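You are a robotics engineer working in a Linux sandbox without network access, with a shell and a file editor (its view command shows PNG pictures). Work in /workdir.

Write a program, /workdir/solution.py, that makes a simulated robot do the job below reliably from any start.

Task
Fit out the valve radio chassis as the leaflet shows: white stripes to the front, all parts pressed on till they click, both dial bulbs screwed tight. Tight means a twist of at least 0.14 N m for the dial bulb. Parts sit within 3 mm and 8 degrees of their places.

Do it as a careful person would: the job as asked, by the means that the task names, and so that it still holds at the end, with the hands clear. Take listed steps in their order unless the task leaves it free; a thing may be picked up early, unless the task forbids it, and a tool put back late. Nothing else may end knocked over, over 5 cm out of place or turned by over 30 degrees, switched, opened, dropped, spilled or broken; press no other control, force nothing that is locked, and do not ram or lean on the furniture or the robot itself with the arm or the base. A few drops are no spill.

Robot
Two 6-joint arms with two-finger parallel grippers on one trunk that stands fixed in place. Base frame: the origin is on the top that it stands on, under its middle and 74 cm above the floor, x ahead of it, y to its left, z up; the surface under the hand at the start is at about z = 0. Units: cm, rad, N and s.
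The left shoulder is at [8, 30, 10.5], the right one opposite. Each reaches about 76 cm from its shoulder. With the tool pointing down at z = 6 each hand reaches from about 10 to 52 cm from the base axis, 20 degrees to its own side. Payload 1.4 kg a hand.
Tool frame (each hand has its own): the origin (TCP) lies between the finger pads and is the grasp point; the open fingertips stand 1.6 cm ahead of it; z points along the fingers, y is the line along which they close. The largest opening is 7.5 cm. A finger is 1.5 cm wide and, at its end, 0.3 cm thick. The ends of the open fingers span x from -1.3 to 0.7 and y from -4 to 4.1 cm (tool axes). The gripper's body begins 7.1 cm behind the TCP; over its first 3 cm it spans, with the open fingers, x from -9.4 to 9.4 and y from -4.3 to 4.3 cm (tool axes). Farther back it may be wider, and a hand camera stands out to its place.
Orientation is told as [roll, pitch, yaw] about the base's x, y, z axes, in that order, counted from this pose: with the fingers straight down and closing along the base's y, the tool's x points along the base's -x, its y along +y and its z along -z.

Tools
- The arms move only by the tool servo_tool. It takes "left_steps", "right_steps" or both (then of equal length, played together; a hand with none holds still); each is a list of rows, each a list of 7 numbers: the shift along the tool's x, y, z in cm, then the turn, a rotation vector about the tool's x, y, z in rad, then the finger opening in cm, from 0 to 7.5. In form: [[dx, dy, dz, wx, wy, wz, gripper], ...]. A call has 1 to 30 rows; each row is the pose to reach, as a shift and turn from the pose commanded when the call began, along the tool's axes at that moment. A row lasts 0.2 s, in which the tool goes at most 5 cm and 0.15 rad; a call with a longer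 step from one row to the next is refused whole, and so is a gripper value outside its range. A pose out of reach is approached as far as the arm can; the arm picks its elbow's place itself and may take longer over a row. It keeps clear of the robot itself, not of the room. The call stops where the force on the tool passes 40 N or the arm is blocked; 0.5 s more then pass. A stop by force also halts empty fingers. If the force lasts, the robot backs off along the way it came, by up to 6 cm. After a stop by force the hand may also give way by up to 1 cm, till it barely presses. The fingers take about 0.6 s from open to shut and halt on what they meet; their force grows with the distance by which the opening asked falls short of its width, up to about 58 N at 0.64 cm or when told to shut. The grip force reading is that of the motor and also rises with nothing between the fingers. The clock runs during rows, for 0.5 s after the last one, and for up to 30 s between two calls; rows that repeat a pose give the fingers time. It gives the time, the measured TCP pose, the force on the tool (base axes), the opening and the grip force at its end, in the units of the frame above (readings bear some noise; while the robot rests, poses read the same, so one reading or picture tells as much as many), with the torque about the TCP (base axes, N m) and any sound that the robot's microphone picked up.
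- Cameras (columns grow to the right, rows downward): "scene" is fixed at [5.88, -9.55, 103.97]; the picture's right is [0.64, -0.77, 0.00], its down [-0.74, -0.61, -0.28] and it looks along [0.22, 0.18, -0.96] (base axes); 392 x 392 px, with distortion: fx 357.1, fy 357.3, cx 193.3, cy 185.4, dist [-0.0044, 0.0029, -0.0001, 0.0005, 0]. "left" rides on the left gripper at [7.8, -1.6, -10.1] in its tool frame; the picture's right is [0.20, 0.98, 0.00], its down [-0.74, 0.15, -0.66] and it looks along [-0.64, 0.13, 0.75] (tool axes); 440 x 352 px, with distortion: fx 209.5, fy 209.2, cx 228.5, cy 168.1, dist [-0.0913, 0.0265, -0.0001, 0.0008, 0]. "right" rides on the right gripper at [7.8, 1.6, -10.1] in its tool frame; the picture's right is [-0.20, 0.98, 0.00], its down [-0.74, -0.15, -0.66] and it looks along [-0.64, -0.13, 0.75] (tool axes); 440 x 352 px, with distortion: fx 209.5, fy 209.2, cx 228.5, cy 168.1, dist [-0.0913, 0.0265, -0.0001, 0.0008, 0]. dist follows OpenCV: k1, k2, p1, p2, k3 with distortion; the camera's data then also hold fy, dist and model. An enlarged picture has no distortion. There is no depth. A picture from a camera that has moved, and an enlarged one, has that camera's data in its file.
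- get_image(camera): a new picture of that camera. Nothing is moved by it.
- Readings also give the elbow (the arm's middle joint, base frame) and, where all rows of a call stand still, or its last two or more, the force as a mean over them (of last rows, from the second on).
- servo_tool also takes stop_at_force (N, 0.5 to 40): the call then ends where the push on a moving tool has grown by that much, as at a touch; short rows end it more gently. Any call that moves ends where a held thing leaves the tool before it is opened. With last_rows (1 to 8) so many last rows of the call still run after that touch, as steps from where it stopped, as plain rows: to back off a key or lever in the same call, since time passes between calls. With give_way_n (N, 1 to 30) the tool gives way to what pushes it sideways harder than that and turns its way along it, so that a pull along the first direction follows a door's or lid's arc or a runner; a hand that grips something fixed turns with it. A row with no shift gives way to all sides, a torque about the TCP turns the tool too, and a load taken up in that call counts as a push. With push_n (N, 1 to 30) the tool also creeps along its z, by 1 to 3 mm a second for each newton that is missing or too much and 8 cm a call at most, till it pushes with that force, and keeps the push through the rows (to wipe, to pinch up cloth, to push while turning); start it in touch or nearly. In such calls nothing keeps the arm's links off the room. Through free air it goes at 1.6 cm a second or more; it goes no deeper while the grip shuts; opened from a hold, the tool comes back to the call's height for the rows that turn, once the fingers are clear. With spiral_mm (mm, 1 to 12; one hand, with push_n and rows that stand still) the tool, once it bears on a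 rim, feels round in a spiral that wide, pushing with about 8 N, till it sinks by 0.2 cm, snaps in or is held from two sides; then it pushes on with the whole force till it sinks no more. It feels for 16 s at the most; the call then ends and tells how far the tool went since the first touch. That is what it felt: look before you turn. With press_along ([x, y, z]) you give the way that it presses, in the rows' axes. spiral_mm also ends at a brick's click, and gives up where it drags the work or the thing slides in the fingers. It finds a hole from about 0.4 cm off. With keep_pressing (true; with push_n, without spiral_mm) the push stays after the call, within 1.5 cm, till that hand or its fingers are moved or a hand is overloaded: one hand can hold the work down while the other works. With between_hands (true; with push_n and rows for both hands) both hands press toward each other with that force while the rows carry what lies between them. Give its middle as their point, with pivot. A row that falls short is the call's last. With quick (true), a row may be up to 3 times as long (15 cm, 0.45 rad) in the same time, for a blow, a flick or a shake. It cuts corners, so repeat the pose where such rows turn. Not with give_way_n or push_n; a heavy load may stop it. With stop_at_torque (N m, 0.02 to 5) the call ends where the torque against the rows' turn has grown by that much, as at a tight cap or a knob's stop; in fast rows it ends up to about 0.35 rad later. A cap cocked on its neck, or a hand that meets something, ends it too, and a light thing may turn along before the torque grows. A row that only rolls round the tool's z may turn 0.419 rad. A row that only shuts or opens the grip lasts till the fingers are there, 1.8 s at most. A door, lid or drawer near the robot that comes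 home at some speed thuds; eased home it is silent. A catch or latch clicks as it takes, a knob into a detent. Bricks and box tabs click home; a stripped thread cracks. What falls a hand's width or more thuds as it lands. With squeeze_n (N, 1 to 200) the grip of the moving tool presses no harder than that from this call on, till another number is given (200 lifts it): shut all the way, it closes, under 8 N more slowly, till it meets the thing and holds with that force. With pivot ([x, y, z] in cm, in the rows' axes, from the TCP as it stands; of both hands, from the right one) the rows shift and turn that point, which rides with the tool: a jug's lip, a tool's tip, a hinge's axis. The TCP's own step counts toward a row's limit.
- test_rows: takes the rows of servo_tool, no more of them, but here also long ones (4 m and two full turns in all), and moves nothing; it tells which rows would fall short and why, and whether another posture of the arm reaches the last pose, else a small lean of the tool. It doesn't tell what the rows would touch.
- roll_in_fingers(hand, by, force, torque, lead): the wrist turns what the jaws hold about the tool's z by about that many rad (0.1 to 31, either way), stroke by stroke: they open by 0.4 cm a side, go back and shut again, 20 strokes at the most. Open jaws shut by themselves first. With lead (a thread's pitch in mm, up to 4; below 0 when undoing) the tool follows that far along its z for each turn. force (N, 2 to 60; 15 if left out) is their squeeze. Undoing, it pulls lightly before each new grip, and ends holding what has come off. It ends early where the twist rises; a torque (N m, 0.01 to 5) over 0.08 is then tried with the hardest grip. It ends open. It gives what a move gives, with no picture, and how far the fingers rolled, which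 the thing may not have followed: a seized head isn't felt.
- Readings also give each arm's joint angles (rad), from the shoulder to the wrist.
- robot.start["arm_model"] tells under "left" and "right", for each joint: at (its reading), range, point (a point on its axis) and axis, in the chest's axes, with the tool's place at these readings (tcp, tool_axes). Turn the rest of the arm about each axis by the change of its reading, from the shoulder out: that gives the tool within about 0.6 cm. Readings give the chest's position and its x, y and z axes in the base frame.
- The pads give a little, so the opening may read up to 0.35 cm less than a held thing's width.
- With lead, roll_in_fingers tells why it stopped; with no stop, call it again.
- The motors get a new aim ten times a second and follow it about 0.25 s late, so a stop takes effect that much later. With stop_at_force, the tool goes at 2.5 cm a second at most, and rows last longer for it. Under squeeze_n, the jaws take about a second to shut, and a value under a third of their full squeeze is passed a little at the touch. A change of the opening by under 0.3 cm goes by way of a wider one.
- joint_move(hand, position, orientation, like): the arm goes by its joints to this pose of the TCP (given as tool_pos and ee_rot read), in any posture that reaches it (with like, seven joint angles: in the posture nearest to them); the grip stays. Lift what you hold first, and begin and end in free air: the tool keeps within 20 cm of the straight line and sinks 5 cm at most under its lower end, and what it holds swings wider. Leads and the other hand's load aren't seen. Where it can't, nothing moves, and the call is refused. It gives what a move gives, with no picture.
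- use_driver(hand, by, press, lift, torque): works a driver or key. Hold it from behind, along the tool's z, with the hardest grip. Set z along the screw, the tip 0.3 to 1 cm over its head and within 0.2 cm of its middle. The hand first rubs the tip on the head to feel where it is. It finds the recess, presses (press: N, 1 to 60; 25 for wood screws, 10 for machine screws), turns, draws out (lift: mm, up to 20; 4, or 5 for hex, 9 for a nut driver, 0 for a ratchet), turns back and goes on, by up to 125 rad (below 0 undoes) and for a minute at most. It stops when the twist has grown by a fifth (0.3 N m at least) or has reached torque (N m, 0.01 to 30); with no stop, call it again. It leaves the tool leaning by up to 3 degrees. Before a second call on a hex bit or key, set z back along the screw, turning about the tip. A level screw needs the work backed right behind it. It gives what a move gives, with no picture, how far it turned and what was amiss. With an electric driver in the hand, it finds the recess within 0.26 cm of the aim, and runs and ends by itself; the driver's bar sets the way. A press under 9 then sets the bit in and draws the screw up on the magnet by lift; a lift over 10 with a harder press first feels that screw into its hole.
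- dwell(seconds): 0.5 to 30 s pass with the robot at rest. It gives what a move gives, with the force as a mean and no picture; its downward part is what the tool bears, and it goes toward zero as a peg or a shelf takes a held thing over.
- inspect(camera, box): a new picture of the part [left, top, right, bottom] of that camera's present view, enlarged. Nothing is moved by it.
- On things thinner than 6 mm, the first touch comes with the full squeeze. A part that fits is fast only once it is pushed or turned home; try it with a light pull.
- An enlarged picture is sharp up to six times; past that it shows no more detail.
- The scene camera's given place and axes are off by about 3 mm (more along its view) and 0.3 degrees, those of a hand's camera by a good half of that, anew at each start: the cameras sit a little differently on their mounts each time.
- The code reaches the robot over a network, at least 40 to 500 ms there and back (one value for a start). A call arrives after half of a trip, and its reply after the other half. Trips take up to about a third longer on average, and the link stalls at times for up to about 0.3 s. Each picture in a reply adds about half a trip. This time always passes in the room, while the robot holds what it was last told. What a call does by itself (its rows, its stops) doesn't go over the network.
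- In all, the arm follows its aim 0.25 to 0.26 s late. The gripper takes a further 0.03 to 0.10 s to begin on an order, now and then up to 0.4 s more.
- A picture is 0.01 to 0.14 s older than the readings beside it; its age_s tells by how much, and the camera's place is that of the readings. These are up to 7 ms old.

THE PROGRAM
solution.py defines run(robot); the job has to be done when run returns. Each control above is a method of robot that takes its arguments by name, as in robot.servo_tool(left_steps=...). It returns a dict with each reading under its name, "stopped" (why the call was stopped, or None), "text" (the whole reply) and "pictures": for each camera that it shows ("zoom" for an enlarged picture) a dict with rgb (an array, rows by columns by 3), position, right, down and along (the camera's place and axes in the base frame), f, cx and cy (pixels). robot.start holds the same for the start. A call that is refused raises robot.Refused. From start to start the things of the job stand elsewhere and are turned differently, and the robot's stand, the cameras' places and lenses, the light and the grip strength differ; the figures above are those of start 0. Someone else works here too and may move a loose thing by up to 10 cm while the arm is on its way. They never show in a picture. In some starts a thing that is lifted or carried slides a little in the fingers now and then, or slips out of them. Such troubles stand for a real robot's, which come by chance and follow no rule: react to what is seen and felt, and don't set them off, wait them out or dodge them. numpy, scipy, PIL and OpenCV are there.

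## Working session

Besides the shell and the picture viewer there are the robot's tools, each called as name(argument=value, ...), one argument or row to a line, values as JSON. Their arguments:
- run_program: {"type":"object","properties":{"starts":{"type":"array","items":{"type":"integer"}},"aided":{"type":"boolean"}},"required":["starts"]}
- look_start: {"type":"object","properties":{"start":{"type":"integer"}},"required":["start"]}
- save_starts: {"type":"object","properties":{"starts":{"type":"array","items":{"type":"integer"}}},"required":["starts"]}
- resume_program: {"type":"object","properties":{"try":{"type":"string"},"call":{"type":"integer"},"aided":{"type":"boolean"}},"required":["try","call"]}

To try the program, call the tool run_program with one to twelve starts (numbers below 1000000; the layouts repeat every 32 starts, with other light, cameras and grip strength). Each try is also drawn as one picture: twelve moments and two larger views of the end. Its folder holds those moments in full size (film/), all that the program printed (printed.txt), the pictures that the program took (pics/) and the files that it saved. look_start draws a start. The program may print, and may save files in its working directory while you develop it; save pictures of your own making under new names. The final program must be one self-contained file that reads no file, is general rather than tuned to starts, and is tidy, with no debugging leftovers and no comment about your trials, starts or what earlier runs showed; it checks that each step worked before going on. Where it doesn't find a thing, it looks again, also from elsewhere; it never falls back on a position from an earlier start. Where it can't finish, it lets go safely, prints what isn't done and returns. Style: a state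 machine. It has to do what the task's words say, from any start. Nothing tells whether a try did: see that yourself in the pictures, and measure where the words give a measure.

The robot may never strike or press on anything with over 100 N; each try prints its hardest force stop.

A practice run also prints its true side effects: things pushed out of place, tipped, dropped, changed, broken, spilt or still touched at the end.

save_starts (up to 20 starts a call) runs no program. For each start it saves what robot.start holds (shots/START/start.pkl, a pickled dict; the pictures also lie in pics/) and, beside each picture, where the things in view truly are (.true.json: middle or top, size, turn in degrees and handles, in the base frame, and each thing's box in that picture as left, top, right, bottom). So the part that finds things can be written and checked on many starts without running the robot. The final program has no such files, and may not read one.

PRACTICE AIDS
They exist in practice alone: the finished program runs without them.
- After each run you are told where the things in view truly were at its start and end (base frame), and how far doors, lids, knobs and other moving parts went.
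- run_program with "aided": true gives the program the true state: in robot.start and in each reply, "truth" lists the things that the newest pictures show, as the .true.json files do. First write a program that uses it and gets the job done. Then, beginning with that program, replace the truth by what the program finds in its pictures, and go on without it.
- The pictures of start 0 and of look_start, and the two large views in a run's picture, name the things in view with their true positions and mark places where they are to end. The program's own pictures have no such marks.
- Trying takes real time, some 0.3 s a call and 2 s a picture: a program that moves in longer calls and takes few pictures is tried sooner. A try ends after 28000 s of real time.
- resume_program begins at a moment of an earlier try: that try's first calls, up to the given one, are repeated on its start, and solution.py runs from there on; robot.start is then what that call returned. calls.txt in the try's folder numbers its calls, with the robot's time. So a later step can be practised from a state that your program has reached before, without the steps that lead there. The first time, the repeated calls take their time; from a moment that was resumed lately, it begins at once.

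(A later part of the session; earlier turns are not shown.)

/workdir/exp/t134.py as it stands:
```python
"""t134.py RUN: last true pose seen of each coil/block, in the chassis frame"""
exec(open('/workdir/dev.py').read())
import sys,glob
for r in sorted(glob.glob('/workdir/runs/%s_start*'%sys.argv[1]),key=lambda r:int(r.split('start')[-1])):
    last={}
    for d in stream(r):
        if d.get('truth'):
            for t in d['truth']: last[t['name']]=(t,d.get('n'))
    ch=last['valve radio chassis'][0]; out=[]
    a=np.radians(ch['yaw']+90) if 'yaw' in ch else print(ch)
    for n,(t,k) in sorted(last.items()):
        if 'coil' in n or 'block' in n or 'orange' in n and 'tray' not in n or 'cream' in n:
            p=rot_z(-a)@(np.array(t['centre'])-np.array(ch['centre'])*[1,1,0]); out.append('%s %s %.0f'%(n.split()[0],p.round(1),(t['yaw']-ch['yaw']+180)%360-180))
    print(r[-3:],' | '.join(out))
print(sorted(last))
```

```bash
cd /workdir && python exp/sum.py 034 2>&1 | tail -60; python exp/t134.py 034 2>&1 | tail -30
```

```text
    ok  capacitor @1060 250s: iagd iagd iagd iag{hand doesnt get all way down}R iagn~p
    ok  green coil @1458 264s: iagd ia? iS iagd iagd iagnp
72: t1695 cpu82 done 20/20 60~ 39 42 35 47 43 48 44 41 53 47 45 53 43 44
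    ok  dial bulb @294 184s: iagn~ w{stopped in row 25 left hand: held }R w
    ok  orange block @638 139s: iagd iagnd iagnp
    ok  cream block @784 107s: iagd iagn~p
    ok  capacitor @955 98s: iagn~d iagnp
    ok  green coil @1164 100s: iagd iagnp
73: t2005 cpu86 done 20/20 52~ 41 44 41 61~ 51 45 55~ 42 46 45 48 61~ 53~ 51
    ok  dial bulb @133 268s: iagn~~~{ doesnt go in}Rn~~~{ doesnt go in}Rn~d iagn~ w
    ok  orange block @858 140s: iagd iagnd iagnp
    ok  cream block @1004 117s: iagd iagn~p
    ok  capacitor @1130 120s: ia? iS iagd iagnp
    ok  capacitor @1258 101s: ia!gd iagnp
74: t1605 cpu70 done 20/20 50~ 45~ 32 33 37 43 45 62~ 43 41 44 51 44 42 43
    ok  orange block @585 98s: iagd iagn~p
    ok  cream block @690 99s: iagd iagnp
    ok  capacitor @797 91s: iagd iagn~p
    ok  capacitor @895 89s: iagd iagnp
    ok  green coil @1094 79s: iag{hand met something on its way down}R iagnp
76: t1878 cpu85 done 20/20 66~ 55~ 51 46 36 50 48 50 44 51 48 52 50 52 45
    ok  orange block @684 104s: iagd iagnp
    ok  cream block @796 107s: iagd ia? iagnp
    ok  capacitor @910 152s: iagd iagn~p{stopped in row 7 right hand: arm w}Rnp{stopped in row 7 right hand: arm w}R
    ok  capacitor @1069 135s: iagd iagd iagnp
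    ok  green coil @1326 99s: iagd iagnp
77: t1745 cpu77 done 20/20 65~ 52~ 41 38 54 52 43 44 53 49 47 44 46 47 39
    ok  brown knob @497 81s: ia? iS iagnp
    ok  orange block @676 148s: iagd iagnd iagnp
    ok  cream block @831 93s: iagd iagnp
    ok  capacitor @932 108s: iagd iagnp
    ok  capacitor @1050 93s: iagd iagnp{stopped in row 7 right hand: arm w}R
79: t2791 cpu115 done 20/20 84~ 73~ 57 40 60 56 64 56 63 66 61 65~ 72 56
    ok  black knob @960 85s: iS iagnp
    ok  orange block @1053 271s: iagd iagnd ia!g!nd iagnp
    ok  cream block @1335 120s: iagd iagnp
    ok  capacitor @1463 125s: iagd iagnp
    ok  capacitor @1598 359s: iag{stopped in row 8 left hand: held t}RS iag{stopped in row 8 left hand: held t}RS iag{hand met something on its way down}R iiagd iagd iS iagnp
    ok  green coil @2098 114s: iaagd iagnp
80: t1698 cpu71 done 20/20 57~ 45 41 39 52 45 51 53~ 49 46 49 52 50 42 44
    ok  dial bulb @124 213s: iagn~ w{stopped in row 18 left hand: held }R w
    ok  orange block @689 93s: iagd iagnp
    ok  cream block @789 87s: iagd iagnp
    ok  capacitor @882 88s: iagd iagnp
    ok  capacitor @979 101s: iagd iagnp
81: t1960 cpu87 done 20/20 64~ 52~ 39 48 55 51 58 52 48 50 49 63~ 59 54 61 72 54 48
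    ok  cream block @966 151s: ia? iS iagd ia? iagnp
    ok  capacitor @1192 63s: iagnCp
90: t2011 cpu86 done 20/20 65~ 48~ 44 46 52 53 50 53 52 57 62 60~ 51 49
    ok  brown knob @529 60s: iS iagnp
    ok  orange block @700 163s: iag{fingers dont have  as they should}R iS iagd iagn~p
    ok  cream block @872 102s: iagd iagn~p
    ok  capacitor @984 100s: iagd iagnp
    ok  capacitor @1094 198s: iagd iagd iagd iagnp
    ok  black valve @1479 85s: iagn~~p
98: t1869 cpu91 done 20/20 59~ 50~ 35 36 34 45 44 48 55 59~ 50 56 53 57~ 44 56~
    ok  orange block @630 86s: iagd iagnp
    ok  cream block @726 240s: ia!!!a!gd ia? ia? iagd ia? iagn~d iagnp
    ok  capacitor @973 101s: iagd iagnp
    ok  capacitor @1083 129s: iag{stopped in row 9 left hand: held t}RS iag{stopped in row 8 left hand: held t}RS iagnp
t70 green [ 0.4 14.   7.5] 0 | purple [ 0.4 -8.4  7.5] 0 | yellow [0.4 2.8 7.5] 0
t71 green [ 0.4 14.   7.5] 0 | purple [ 0.4 -8.4  7.5] 1 | yellow [0.4 2.8 7.5] 1
t72 green [ 0.3 14.   7.5] 0 | purple [ 0.5 -8.4  7.5] 0 | yellow [0.3 2.8 7.5] 0
t73 green [ 0.5 14.   7.5] 0 | purple [ 0.4 -8.4  7.5] 1 | yellow [0.5 2.8 7.5] 1
t74 green [ 0.5 14.   7.5] -1 | purple [ 0.3 -8.4  7.5] -1 | yellow [0.4 2.8 7.5] 0
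t76 green [ 0.4 14.   7.5] 1 | purple [ 0.4 -8.4  7.6] 0 | yellow [0.4 2.8 7.5] 0
t77 green [ 0.4 14.   7.5] 0 | purple [ 0.3 -8.4  7.5] 0 | yellow [0.4 2.8 7.5] 0
t79 coil [  6.3 -26.    1. ] -1 | green [ 0.4 14.   7.5] -1 | purple [ 0.5 -8.4  7.5] -1 | valve [ 7.1 25.   1. ] -1 | yellow [0.4 2.8 7.5] -1
t80 green [ 0.4 13.9  7.5] 0 | purple [ 0.4 -8.5  7.5] 0 | yellow [0.4 2.7 7.5] 0
t81 green [ 0.3 14.   7.5] -1 | purple [ 0.4 -8.4  7.5] 0 | yellow [0.4 2.8 7.5] 1
t90 green [ 0.4 14.   7.5] 0 | purple [ 0.4 -8.4  7.5] 0 | yellow [0.4 2.8 7.5] 0
t98 green [ 0.4 14.   7.5] 0 | purple [ 0.4 -8.4  7.5] 0 | yellow [0.4 2.8 7.5] 0
['black valve', 'blue capacitor', 'brown fluted knob', 'clear glass valve', 'dial bulb', 'gold valve', 'green coil', 'purple coil', 'red valve', 'screening can', 'valve radio chassis', 'yellow coil']
```

```bash
cd /workdir && cat build.sh; wc -l src/*.py; diff -rq src tmp/src_034; grep -n "#" src/*.py | wc -l; awk 'length>140{print FILENAME": "FNR}' src/*.py
```

```text
cd /workdir; cat src/[a-h]_*.py exp/dbg.py "$@" > solution.py
   152 src/a_geom.py
   421 src/b_vision.py
   314 src/c_models.py
   402 src/d_arm.py
   116 src/e_paths.py
   325 src/f_bench.py
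   203 src/g_plan.py
   715 src/h_job.py
  2648 total
37
```

```bash
cd /workdir && cat src/a_geom.py src/b_vision.py
```

```text
"""Fits out the valve radio chassis.

The chassis, the planks and the parts are found by fitting models of them to the pictures. The same fits tell each
arm where its hand truly is. A state machine (Fitter) then takes the parts in the leaflet's order: it looks at a part,
grips it, if need be puts it down and grips it anew, sets it on its seat by sight, and presses it till it clicks or
screws it tight. Lengths are in cm, angles in rad, forces in N; poses are 4 x 4 matrices in the base frame.
"""
import re
from enum import Enum
from functools import lru_cache
from itertools import chain

import numpy as np
import cv2
from scipy.sparse.csgraph import dijkstra
from scipy.spatial import ConvexHull
from scipy.spatial.transform import Rotation

EX, EY, EZ = np.eye(3)
TOOL_DOWN = np.diag([-1.0, 1.0, -1.0])


def unit(v):
    return v / np.maximum(np.linalg.norm(v, axis=-1, keepdims=True), 1e-12)


def rot(v):
    return Rotation.from_rotvec(np.array(v, float)).as_matrix()


def rotvec(R):
    return Rotation.from_matrix(R).as_rotvec()


def rot_z(a):
    return rot(np.multiply.outer(a, EZ))


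def rot_y(a):
    return rot(np.multiply.outer(a, EY))


def circle(count):
    return rot_z(np.arange(count) * 2 * np.pi / count)[:, :, 0]


def grid(x0, x1, y0, y1, step, z=0.0):
    x, y = np.meshgrid(np.arange(x0, x1 + 1e-6, step), np.arange(y0, y1 + 1e-6, step))
    return np.c_[x.ravel(), y.ravel(), np.full(x.size, z)]


def pose(R=np.eye(3), p=(0, 0, 0)):
    R, p = np.asarray(R, float), np.asarray(p, float)
    T = np.zeros(np.broadcast_shapes(R.shape[:-2], p.shape[:-1]) + (4, 4))
    T[..., :3, :3], T[..., :3, 3], T[..., 3, 3] = R, p, 1
    return T


def inv(T):
    R = np.swapaxes(T[..., :3, :3], -1, -2)
    return pose(R, -(R @ T[..., :3, 3:])[..., 0])


def apply(T, points):
    """Moves points by a pose; many poses give a row of points for each."""
    if T.ndim > 2:
        return np.atleast_2d(points) @ np.swapaxes(T[..., :3, :3], -1, -2) + T[..., None, :3, 3]
    return np.asarray(points, float) @ T[:3, :3].T + T[:3, 3]


def shifted(T, d):
    return pose(T[..., :3, :3], T[..., :3, 3] + d)


def blend(A, B, s):
    s = np.asarray(s, float)[..., None]
    return pose(rot(s * rotvec(B[:3, :3] @ A[:3, :3].T)) @ A[:3, :3], A[:3, 3] + s * (B[:3, 3] - A[:3, 3]))


# ---------------------------------------------------------------- arm kinematics
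# Joints are counted alike for both arms: swing, shoulder, elbow, wrist pitch, wrist yaw, roll.
SHOULDER_OUT, SHOULDER_Z, UPPER_ARM, FOREARM, FOREARM_BEND = 2.0, 10.5, 26.4, 25.224, 0.2402
WRIST_LINK, HAND_LENGTH, HAND_OFFSET = 7.406, 16.625, 4.40
JOINT_LOW = np.array([-2.58, -1.536, 0.035, -1.536, -1.536, -2.059])
JOINT_HIGH = np.array([2.58, 2.059, 3.054, 1.536, 1.536, 2.059])
ARM_BASE = {"left": np.array([6.0, 30.0, 0.0]), "right": np.array([6.0, -30.0, 0.0])}


def joints_from_reading(side, angles):
    s = -1.0 if side == "left" else 1.0
    return np.array([s * angles[0], angles[1], angles[3], angles[4], s * (angles[5] - np.pi / 2), s * angles[6]])


def arm_chain(side, q):
    """Tool pose, and a point and the axis of every joint, for joint angles of any leading shape."""
    q = np.asarray(q, float)
    c, s = np.cos(q[..., :1]), np.sin(q[..., :1])
    out, across = c * EX + s * EY, c * EY - s * EX

    def in_plane(a):
        return np.sin(a) * out + np.cos(a) * EZ

    pitch = np.cumsum(q[..., 1:4], axis=-1)
    shoulder = ARM_BASE[side] + SHOULDER_OUT * out + SHOULDER_Z * EZ
    elbow = shoulder + UPPER_ARM * in_plane(pitch[..., :1])
    wrist = elbow + FOREARM * in_plane(pitch[..., 1:2] - FOREARM_BEND)
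    ahead, under = in_plane(pitch[..., 2:]), in_plane(pitch[..., 2:] + np.pi / 2)
    centre = wrist + WRIST_LINK * ahead
    z = np.cos(q[..., 4:5]) * ahead + np.sin(q[..., 4:5]) * np.cross(under, ahead)
    x = np.cos(q[..., 5:]) * under + np.sin(q[..., 5:]) * np.cross(z, under)
    T = pose(np.stack([x, np.cross(z, x), z], -1), centre + HAND_LENGTH * z + HAND_OFFSET * x)
    zero = np.zeros_like(out)
    return (T, np.stack([zero + ARM_BASE[side], shoulder, elbow, wrist, centre, centre], -2),
            np.stack([zero + EZ, across, across, across, under, z], -2))


def forward(side, q):
    return arm_chain(side, q)[0]


def inverse(side, T):
    """Joint angles for tool poses, and how far the arm is from stretched or folded (below 0: out of reach)."""
    x, z = T[..., :3, 0], T[..., :3, 2]
    centre = T[..., :3, 3] - HAND_LENGTH * z - HAND_OFFSET * x - ARM_BASE[side]
    swing = np.arctan2(centre[..., 1], centre[..., 0])
    c, s = np.cos(swing)[..., None], np.sin(swing)[..., None]
    out, across = c * EX + s * EY, c * EY - s * EX
    pitch = np.arctan2((z * out).sum(-1), z[..., 2]) % (2 * np.pi)
    yaw = -np.arcsin(np.clip((z * across).sum(-1), -1, 1))
    under = np.cos(pitch)[..., None] * out - np.sin(pitch)[..., None] * EZ
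    roll = np.arctan2((x * np.cross(z, under)).sum(-1), (x * under).sum(-1))
    radius = np.hypot(centre[..., 0], centre[..., 1])
    r = radius - SHOULDER_OUT - WRIST_LINK * np.sin(pitch)
    h = centre[..., 2] - SHOULDER_Z - WRIST_LINK * np.cos(pitch)
    cosine = (r * r + h * h - UPPER_ARM ** 2 - FOREARM ** 2) / (2 * UPPER_ARM * FOREARM)
    bend = np.arccos(np.clip(cosine, -1, 1))
    shoulder = np.arctan2(r, h) - np.arctan2(FOREARM * np.sin(bend), UPPER_ARM + FOREARM * np.cos(bend))
    elbow = bend + FOREARM_BEND
    q = np.stack([swing, shoulder, elbow, pitch - shoulder - elbow, yaw, roll], -1)
    return q, np.minimum(bend - 0.25, (radius - 5.0) / 20)


def jacobian(side, q, point=None):
    """Shift (cm) of a point on the tool and turn (rad) of the tool, in base axes, for each joint."""
    T, points, axes = arm_chain(side, q)
    point = T[:3, 3] if point is None else point
    return np.vstack([np.cross(axes, point - points).T, axes.T])


def pose_from_reading(side, reply):
    R = Rotation.from_euler("xyz", reply[side + "_ee_rot"]).as_matrix() @ TOOL_DOWN
    return pose(R, reply[side + "_tool_pos"])


# ---------------------------------------------------------------- shapes
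def tone(colour, against=None):
    """The way in colour space in which a face stands out from its neighbour or from any background."""
    if colour is None:
        return np.zeros(3)
    colour = np.array(colour, float)
    if against is not None:
        step = colour - against
    else:
        step = colour - colour.mean() + 0.3 * (colour.mean() - 115)
    return unit(step) if np.linalg.norm(step) > 12 else np.zeros(3)


def hull_planes(points):
    return np.unique(ConvexHull(points).equations.round(5), axis=0)


class Solids:
    """Convex bodies, each given by its planes, that hide things from a camera."""

    def __init__(self, bodies=()):
        self.bodies = list(bodies)
        self.planes = np.vstack(self.bodies) if self.bodies else np.zeros((0, 4))
        self.starts = np.cumsum([0] + [len(b) for b in self.bodies[:-1]])

    def at(self, T):
        back = inv(T)
        return Solids([b @ back for b in self.bodies])

    def __add__(self, other):
        return Solids(self.bodies + other.bodies)

    def hide(self, eye, points):
        if not self.bodies or not len(points):
            return np.zeros(len(points), bool)
        rays = points - eye
        height = self.planes[:, :3] @ eye + self.planes[:, 3]
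        slope = rays @ self.planes[:, :3].T
        slope[np.abs(slope) < 1e-9] = 1e-9
        t = -height / slope
        enter = np.maximum.reduceat(np.where(slope < 0, t, 0.0), self.starts, axis=1)
        leave = np.minimum.reduceat(np.where(slope > 0, t, 1.0), self.starts, axis=1)
        return ((leave - enter) * np.linalg.norm(rays, axis=1)[:, None] > 0.03).any(1)


class Shape:
    """The edges by which a thing is recognised. Each lies between two faces, the first on its left."""

    def __init__(self):
        self.blocks, self.bodies, self.tints = [], [], [np.zeros((0, 9))]

    def add(self, a, b, first, second, colours, sharp, weight=1.0):
        both = colours[0] is not None and colours[1] is not None
        fields = (a, b, first, second, tone(colours[0]), -tone(colours[1]),
                  tone(colours[0], colours[1]) if both else tone(colours[0]) - tone(colours[1]), [float(sharp), weight])
        count = len(np.atleast_2d(a))
        self.blocks.append(np.hstack([np.broadcast_to(f, (count, np.shape(f)[-1])) for f in fields]))

    def patch(self, corners, colour, ground, weight=1.0, sides=None):
        """A flat mark; its corners run anticlockwise as seen from outside."""
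        corners = np.array(corners, float)
        normal = unit(np.cross(corners[1] - corners[0], corners[2] - corners[1]))
        sides = slice(None) if sides is None else list(sides)
        self.add(corners[sides], np.roll(corners, -1, 0)[sides], normal, normal, (colour, ground), True, weight)

    def label(self, x, y, z, length, width, colour, ground, weight=1.0):
        self.patch([(x + i * length / 2, y + j * width / 2, z) for i, j in ((-1, -1), (1, -1), (1, 1), (-1, 1))],
                   colour, ground, weight)

    def disc(self, x, y, z, radius, colour, ground, weight=1.0):
        self.patch(1.013 * radius * circle(16) + (x, y, z), colour, ground, weight)

    def lathe(self, x, y, profile, weight=1.0, sides=32, solid=True):
        """A round body. Profile rows, from below: radius, height, colour from there on, and whether it is a rim."""
        out = circle(sides)
        facing = unit(out + np.roll(out, -1, 0))
        rings = [np.array([x, y, z]) + r * out for r, z, _, _ in profile]
        normals = [-EZ + 0 * out]
        for (r0, z0, _, _), (r1, z1, _, _) in zip(profile, profile[1:]):
            normals.append(unit((z1 - z0) * facing + (r0 - r1) * EZ))
        normals.append(EZ + 0 * out)
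        for k, (r, z, colour, rim) in enumerate(profile):
            if rim is not None and r > 0:
                self.add(rings[k], np.roll(rings[k], -1, 0), normals[k + 1], normals[k],
                         (colour, profile[max(k - 1, 0)][2]), rim, weight)
            if k + 1 < len(profile) and profile[k + 1][1] > z + 1e-3:
                self.add(rings[k], rings[k + 1], np.roll(normals[k + 1], 1, 0), normals[k + 1], (colour, colour), False, weight)
                if solid:
                    corners = [np.array([x, y, h]) + max(s - 0.03, 0.01) * out[::sides // 8]
                               for s, h in ((r, z), profile[k + 1][:2])]
                    self.bodies.append(hull_planes(np.vstack(corners)))

    def box(self, low, high, colour, weight=1.0, foot=True):
        ends = np.array([low, high], float)
        for axis in range(3):
            i, j = (axis + 1) % 3, (axis + 2) % 3
            for u, v in ((0, 0), (0, 1), (1, 0), (1, 1)):
                a, b = ends.copy()
                a[i] = b[i] = ends[u, i]
                a[j] = b[j] = ends[v, j]
                faces = [(2 * u - 1) * np.eye(3)[i], (2 * v - 1) * np.eye(3)[j]]
                if foot or b[2] > low[2]:
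                    self.add(a, b, *faces[::1 if u == v else -1], (colour, colour), True, weight)
        self.bodies.append(box_planes(ends[0] + 0.02, ends[1] - 0.02))

    def rounded_box(self, low, high, radius, colour):
        """A box whose edges are too round to show but in its outline."""
        sides = np.array(list(np.ndindex(2, 2, 2)))
        hull = ConvexHull([np.where(side, high, low) + radius * (2 * side - 1) * (way - 1) for side in sides for way in unit(sides[1:])])
        for face, k in np.argwhere(hull.neighbors > np.arange(len(hull.neighbors))[:, None]):
            faces, (a, b) = hull.equations[[face, hull.neighbors[face, k]], :3], hull.points[np.delete(hull.simplices[face], k)]
            bend = np.cross(*faces) @ (b - a)
            if abs(bend) > 0.02:
                self.add(a, b, *faces[::1 if bend > 0 else -1], (colour, colour), False)
        self.bodies.append(box_planes(np.add(low, radius / 2), np.subtract(high, radius / 2)))

    def tint(self, points, normals, colour):
        """Spots on the surface whose colour is known."""
        self.tints.append(np.hstack(np.broadcast_arrays(np.atleast_2d(points), normals, colour)).astype(float))

    def band(self, radius, heights, colour):
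        for z in heights:
            self.tint(radius * circle(10) + z * EZ, circle(10), colour)

    def lid(self, radius, z, colour):
        self.tint(radius * circle(5) + z * EZ, EZ, colour)

    def done(self):
        self.edges, self.solids, self.spots = np.vstack(self.blocks), Solids(self.bodies), np.vstack(self.tints)
        return self

    def outline(self, view, T, blockers, count):
        """About so many visible points on the edges: edge numbers, places along them, tones and weights."""
        eye = apply(inv(T), view.camera[:3, 3])
        e = self.edges
        towards = unit(eye - e[:, 0:3])
        first, second = (towards * e[:, 6:9]).sum(1), (towards * e[:, 9:12]).sum(1)
        crease = (first > 0.08) & (second > 0.08) & (e[:, 21] > 0)
        index = np.flatnonzero(crease | (first * second < 0))
        (a, depth_a), (b, depth_b) = view.project(apply(T, e[index, 0:3])), view.project(apply(T, e[index, 3:6]))
        near = (np.minimum(depth_a, depth_b) > 1.5) & (np.maximum(a, b) > 0).all(1) & (np.minimum(a, b) < view.size).all(1)
        index, length = index[near], np.minimum(np.linalg.norm(a - b, axis=1), 400)[near]
        length = length * np.minimum(e[index, 22], 1.0)
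        reach = np.cumsum(length)
        marks = np.arange(0.5, reach[-1], max(reach[-1] / count, 1.5)) if len(reach) else np.zeros(0)
        slot = np.searchsorted(reach, marks)
        index, along = index[slot], 1 - (reach[slot] - marks) / length[slot]
        local = self.points(index, along)[0]
        seen = view.shows(apply(T, local), 4, blockers)
        seen[seen] = ~self.solids.hide(eye, local[seen])
        index, along = index[seen], along[seen]
        tones = np.where(crease[index, None], e[index, 18:21], np.where(first[index, None] > 0, e[index, 12:15], e[index, 15:18]))
        return index, along, tones, np.maximum(e[index, 22], 1.0)

    def points(self, index, along):
        a, b = self.edges[index, 0:3], self.edges[index, 3:6]
        return a + along[:, None] * (b - a), unit(b - a)


def box_planes(low, high):
    return np.vstack([np.c_[np.eye(3), -np.array(high, float)], np.c_[-np.eye(3), np.array(low, float)]])


# ---------------------------------------------------------------- pictures
MAT, WOOD = (130, 143, 121), (215, 168, 112)
PALETTE = np.stack(np.meshgrid(*[np.arange(1.5, 256, 4, dtype=np.float32)] * 3, indexing="ij"), -1).reshape(-1, 3)


def colour_density(colour):
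    """How likely each shade of the palette is on a surface of this colour: in shadow, in the light, glossy or glaring."""
    colour, density = np.array(colour, float), 0.0
    for share, light, gloss in ((0.35, 0.5, 0), (0.42, 0.95, 0), (0.15, 0.85, 45), (0.08, 1.0, 55)):
        mean = np.minimum(light * colour + gloss, 248)
        covariance = 0.16 ** 2 * np.outer(colour, colour) + (9 + 0.5 * gloss) ** 2 + (2.5 + mean.max() / 50) ** 2 * np.eye(3)
        root = np.linalg.inv(np.linalg.cholesky(covariance)).astype(np.float32)
        off = (PALETTE - mean.astype(np.float32)) @ root.T
        density = density + share * np.linalg.det(root) * (1 + np.einsum("ij,ij->i", off, off) / 8) ** -5.5
    return density


GROUNDS = {colour: colour_density(colour) for colour in (MAT, WOOD)}


@lru_cache(None)
def likeness(colour):
    """For each shade of the palette: how much it speaks for this colour rather than for the ground, from 0 to 1."""
    own = colour_density(colour)
    return (own / (own + 6e-6 + 0.5 * sum(density for other, density in GROUNDS.items() if other != colour))).astype(np.float32)


def exposure(colour):
    """How much light gives a colour: the cameras answer less and less to it towards white."""
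    return -np.log(1 - np.asarray(colour, np.float32) / 256)


def shades(pixels):
    r, g, b = np.moveaxis(np.minimum(pixels, 255).astype(np.int32) >> 2, -1, 0)
    return r << 12 | g << 6 | b


def sample(image, pixels):
    pixels = np.asarray(pixels, np.float32)
    return cv2.remap(image, pixels[..., 0], pixels[..., 1], cv2.INTER_LINEAR, borderMode=cv2.BORDER_REPLICATE)


class View:
    """A picture with its lens, the place of its camera and what is known to block its sight."""

    def __init__(self, picture, camera=None, blockers=Solids()):
        self.rgb = np.asarray(picture["rgb"], np.uint8)
        self.size = np.array(self.rgb.shape[1::-1])
        self.focal = np.array([picture["f"], picture.get("fy", picture["f"])])
        self.centre = np.array([picture["cx"], picture["cy"]]) - 0.5
        self.dist = np.array(picture.get("dist", np.zeros(5)), float)
        if camera is None:
            u, _, v = np.linalg.svd(np.array([picture["right"], picture["down"], picture["along"]]).T)
            camera = pose(u @ v, picture["position"])
        self.camera, self.blockers = camera, blockers
        self.gain = np.ones(3, np.float32)
        self.slopes = self.maps = self.shades = None

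    def project(self, points):
        local = (points - self.camera[:3, 3]) @ self.camera[:3, :3]
        flat = local[..., :2] / np.maximum(local[..., 2:], 0.1)
        if self.dist.any():
            k1, k2, p1, p2, k3 = self.dist
            x, y = flat[..., :1], flat[..., 1:]
            r2 = np.minimum(x * x + y * y, 3.0)
            flat = flat * (1 + r2 * (k1 + r2 * (k2 + r2 * k3))) + np.concatenate(
                [2 * p1 * x * y + p2 * (r2 + 2 * x * x), p1 * (r2 + 2 * y * y) + 2 * p2 * x * y], -1)
        return flat * self.focal + self.centre, local[..., 2]

    def shows(self, points, margin=4, blockers=Solids()):
        pixels, depth = self.project(points)
        seen = (depth > 1.5) & (pixels > margin).all(1) & (pixels < self.size - 1 - margin).all(1)
        seen[seen] = ~(self.blockers + blockers).hide(self.camera[:3, 3], points[seen])
        return seen

    def rays(self, pixels):
        flat = (np.array(pixels, float).reshape(-1, 2) - self.centre) / self.focal
        if self.dist.any():
            flat = cv2.undistortPoints(flat[:, None], np.eye(3), self.dist)[:, 0]
        return unit(np.c_[flat, np.ones(len(flat))]) @ self.camera[:3, :3].T

    def on_level(self, pixels, z):
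        rays, eye = self.rays(pixels), self.camera[:3, 3]
        return eye + rays * ((z - eye[2]) / np.minimum(rays[:, 2], -0.02))[:, None]

    def paint(self, colour, where=slice(None)):
        """How much the pixels look like this colour."""
        if self.shades is None:
            smooth = cv2.GaussianBlur(self.rgb.astype(np.float32), (0, 0), 0.8)
            self.shades = shades(256 * (1 - np.exp(-exposure(smooth) * self.gain)))
        return likeness(tuple(int(c) for c in colour))[self.shades[where]]

    def facing(self, spots, poses):
        eyes = apply(inv(poses), self.camera[:3, 3])
        return (unit(eyes - spots[:, :3]) * spots[:, 3:6]).sum(-1)

    def spot_matches(self, spots, poses, blockers=None):
        """For each pose and spot: how well its colour is met (0 to 1), and how squarely it is seen."""
        points, facing = apply(poses, spots[:, :3]), self.facing(spots, poses)
        pixels, depth = self.project(points)
        seen = (facing > 0.2) & (depth > 1.5) & (pixels > 0).all(-1) & (pixels < self.size - 1).all(-1)
        if blockers is not None:
            seen[seen] = self.shows(points[seen], 0, blockers)
        x, y = np.rint(np.where(seen[..., None], pixels, 0)).astype(int).transpose(2, 0, 1)
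        matches = np.zeros(seen.shape)
        for colour in np.unique(spots[:, 6:], axis=0):
            k = (spots[:, 6:] == colour).all(1)
            matches[:, k] = self.paint(colour, (y[:, k], x[:, k]))
        return matches, seen * facing

    def gradients(self):
        if self.slopes is None:
            smooth = cv2.GaussianBlur(self.rgb.astype(np.float32), (0, 0), 0.7)
            self.slopes = [cv2.Sobel(smooth, cv2.CV_32F, i, 1 - i, scale=1 / 8) for i in (1, 0)]
        return self.slopes

    def edge_maps(self):
        """How much each pixel looks like an edge, for eight directions."""
        if self.maps is None:
            gx, gy = self.gradients()
            xx, yy, xy = (gx * gx).sum(2), (gy * gy).sum(2), (gx * gy).sum(2)
            a = np.arange(8, dtype=np.float32)[:, None, None] * np.float32(np.pi / 8)
            c, s = np.cos(a), np.sin(a)
            strength = np.sqrt(np.maximum(c * c * xx + 2 * c * s * xy + s * s * yy, 0))
            strength = np.maximum(strength - 1.5 * np.roll(strength, 4, 0) - 1.0, 0)
            self.maps = strength / (strength + 6)
        return self.maps

    def normals(self, points, tangents):
        """Pixels of edge points and the directions across the edges, towards their first faces."""
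        pixels = self.project(points)[0]
        along = unit(self.project(points + 0.01 * tangents)[0] - pixels)
        return pixels, np.stack([along[:, 1], -along[:, 0]], 1)

    def nearest_edges(self, pixels, normals, tones, reach):
        """How far across each point the likeliest edge lies, and how clear it is (0 to 1)."""
        steps = np.arange(-int(reach) - 1, int(reach) + 2)
        where = pixels[:, None] + steps[None, :, None] * normals[:, None]
        gx, gy = (sample(g, where) for g in self.gradients())
        nx, ny = normals[:, None, :1], normals[:, None, 1:]
        across, lengthwise = gx * nx + gy * ny, gx * ny - gy * nx
        size = np.linalg.norm(across, axis=2)
        toned = np.linalg.norm(tones, axis=1)[:, None] > 0.1
        strength = np.where(toned, 0.3 * size + 0.7 * (across * unit(tones)[:, None]).sum(2), size)
        clear = np.maximum(strength - 0.8 * np.linalg.norm(lengthwise, axis=2) - 0.7, 0)
        clear = (clear / (clear + 5))[:, 1:-1]
        before, here, after = strength[:, :-2], strength[:, 1:-1], strength[:, 2:]
        clear = clear * ((here >= before) & (here > after))
        best = np.argmax(clear * np.exp(-0.5 * (steps[1:-1] / (0.9 * reach)) ** 2), axis=1)
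        pick = (np.arange(len(best)), best)
        bulge = np.maximum(2 * here[pick] - before[pick] - after[pick], 1e-6)
        return steps[1:-1][best] + np.clip((after[pick] - before[pick]) / (2 * bulge), -0.5, 0.5), clear[pick]


# ---------------------------------------------------------------- fitting shapes to pictures
def nudged(T, step):
    return pose(rot(step[3:]) @ T[:3, :3], T[:3, 3] + step[:3])


def difference(T, T0):
    return np.r_[T[:3, 3] - T0[:3, 3], rotvec(T[:3, :3] @ T0[:3, :3].T)]


def spread(shift, turn, axes=np.eye(3)):
    """The covariance of a pose whose shifts and turns along these axes have these standard deviations."""
    basis = np.kron(np.eye(2), axes)
    return basis @ np.diag(np.r_[np.ones(3) * shift, np.ones(3) * turn] ** 2) @ basis.T


def lever(arm):
    """How a pose error about one point reads at a point so far away."""
    L = np.eye(6)
    L[:3, 3:] = np.cross(arm, np.eye(3))
    return L


class Fit:
    def __init__(self, T, information=np.zeros((6, 6)), score=0.0, count=0, surprise=0.0):
        self.T, self.information, self.score, self.count, self.surprise = T, information, score, count, surprise

    def merit(self):
        """The score, counting for less where few edges were in sight."""
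        return self.score * np.sqrt(self.count)


def fit_shape(shape, T, views, prior, reaches=(8, 5, 3, 2), blockers=Solids(), mean=None, count=500):
    """Draws a shape's edges onto those of the pictures. The score tells what share of them was found."""
    mean = T if mean is None else mean
    stiffness = np.linalg.inv(prior)
    for reach in reaches:
        found, total, seen = [], 0.0, 0
        for view in views:
            index, along, tones, weights = shape.outline(view, T, blockers, count)
            if len(index):
                local, tangents = shape.points(index, along)
                pixels, normals = view.normals(apply(T, local), tangents @ T[:3, :3].T)
                offsets, clear = view.nearest_edges(pixels, normals, tones, reach)
                found.append((view, local, pixels + offsets[:, None] * normals, normals, clear * weights))
                total, seen = total + weights.sum(), seen + len(index)
        if seen < 12:
            return Fit(T)
        for width in (max(0.6 * reach, 0.8), max(0.35 * reach, 0.6), max(0.2 * reach, 0.5)):
            information, pull, score = np.zeros((6, 6)), np.zeros(6), 0.0
            for view, local, targets, normals, weights in found:
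                points = apply(T, local)
                pixels = view.project(points)[0]
                slope = ((view.project(points + 0.001 * np.eye(3)[:, None])[0] - pixels) * normals).sum(2).T * 1000
                rows = np.hstack([slope, np.cross(points - T[:3, 3], slope)])
                gaps = ((targets - pixels) * normals).sum(1)
                trust = weights / (1 + (gaps / width) ** 2) ** 2 / (6 * width ** 2)
                information += rows.T @ (rows * trust[:, None])
                pull += rows.T @ (trust * gaps)
                score += (weights * np.exp(-0.5 * (gaps / 0.9) ** 2)).sum()
            T = nudged(T, np.linalg.solve(information + stiffness, pull - stiffness @ difference(T, mean)))
    off = difference(T, mean)
    return Fit(T, information, score / total, seen, float(np.sqrt(off @ stiffness @ off)))


def best_shifts(shape, T, view, reach, blockers=Solids(), count=300, keep=1):
    """The shifts in the picture, up to so many pixels, at which the shape's outline meets the most edges."""
    index, along, _, weights = shape.outline(view, T, blockers, count)
    if len(index) < 12:
        return []
    local, tangents = shape.points(index, along)
    pixels, normals = view.normals(apply(T, local), tangents @ T[:3, :3].T)
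    direction = np.rint(np.arctan2(normals[:, 1], normals[:, 0]) * 8 / np.pi).astype(int) % 8
    maps, reach = view.edge_maps(), int(reach)
    total = np.zeros((2 * reach + 1, 2 * reach + 1), np.float32)
    for d, (x, y), weight in zip(direction, np.rint(pixels).astype(int), weights):
        x0, y0 = max(x - reach, 0), max(y - reach, 0)
        window = maps[d, y0:y + reach + 1, x0:x + reach + 1]
        top, left = y0 - y + reach, x0 - x + reach
        total[top:top + window.shape[0], left:left + window.shape[1]] += weight * window
    total = cv2.GaussianBlur(total / np.float32(weights.sum()), (0, 0), 1.0)
    ys, xs = np.nonzero(total >= cv2.dilate(total, np.ones((7, 7))))
    order = np.argsort(-total[ys, xs])[:keep]
    middle = pixels.mean(0)
    return [(float(total[y, x]), middle, middle + (x - reach, y - reach)) for y, x in zip(ys[order], xs[order])]


def search_shape(shape, guesses, view, prior, reach, blockers=Solids(), mean=None, level=None, tries=3, count=500):
    """Fits a shape from the best of many guesses, each slid over the picture (on a level, if one is given)."""
    starts = []
    eye = view.camera[:3, 3]
    for T in guesses:
        for value, old, new in best_shifts(shape, T, view, reach, blockers, keep=2):
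            if level is None:
                a, b = view.rays([old, new])
                turn = rot(np.cross(a, b))
                starts.append((value, pose(turn, eye - turn @ eye) @ T))
            else:
                a, b = view.on_level([old, new], level)
                starts.append((value, shifted(T, b - a)))
    starts.sort(key=lambda s: -s[0])
    fits = [fit_shape(shape, T, [view], prior, (6, 4, 3, 2), blockers, mean, count) for _, T in starts[:tries]]
    return max(fits, key=Fit.merit, default=Fit(guesses[0]))
```

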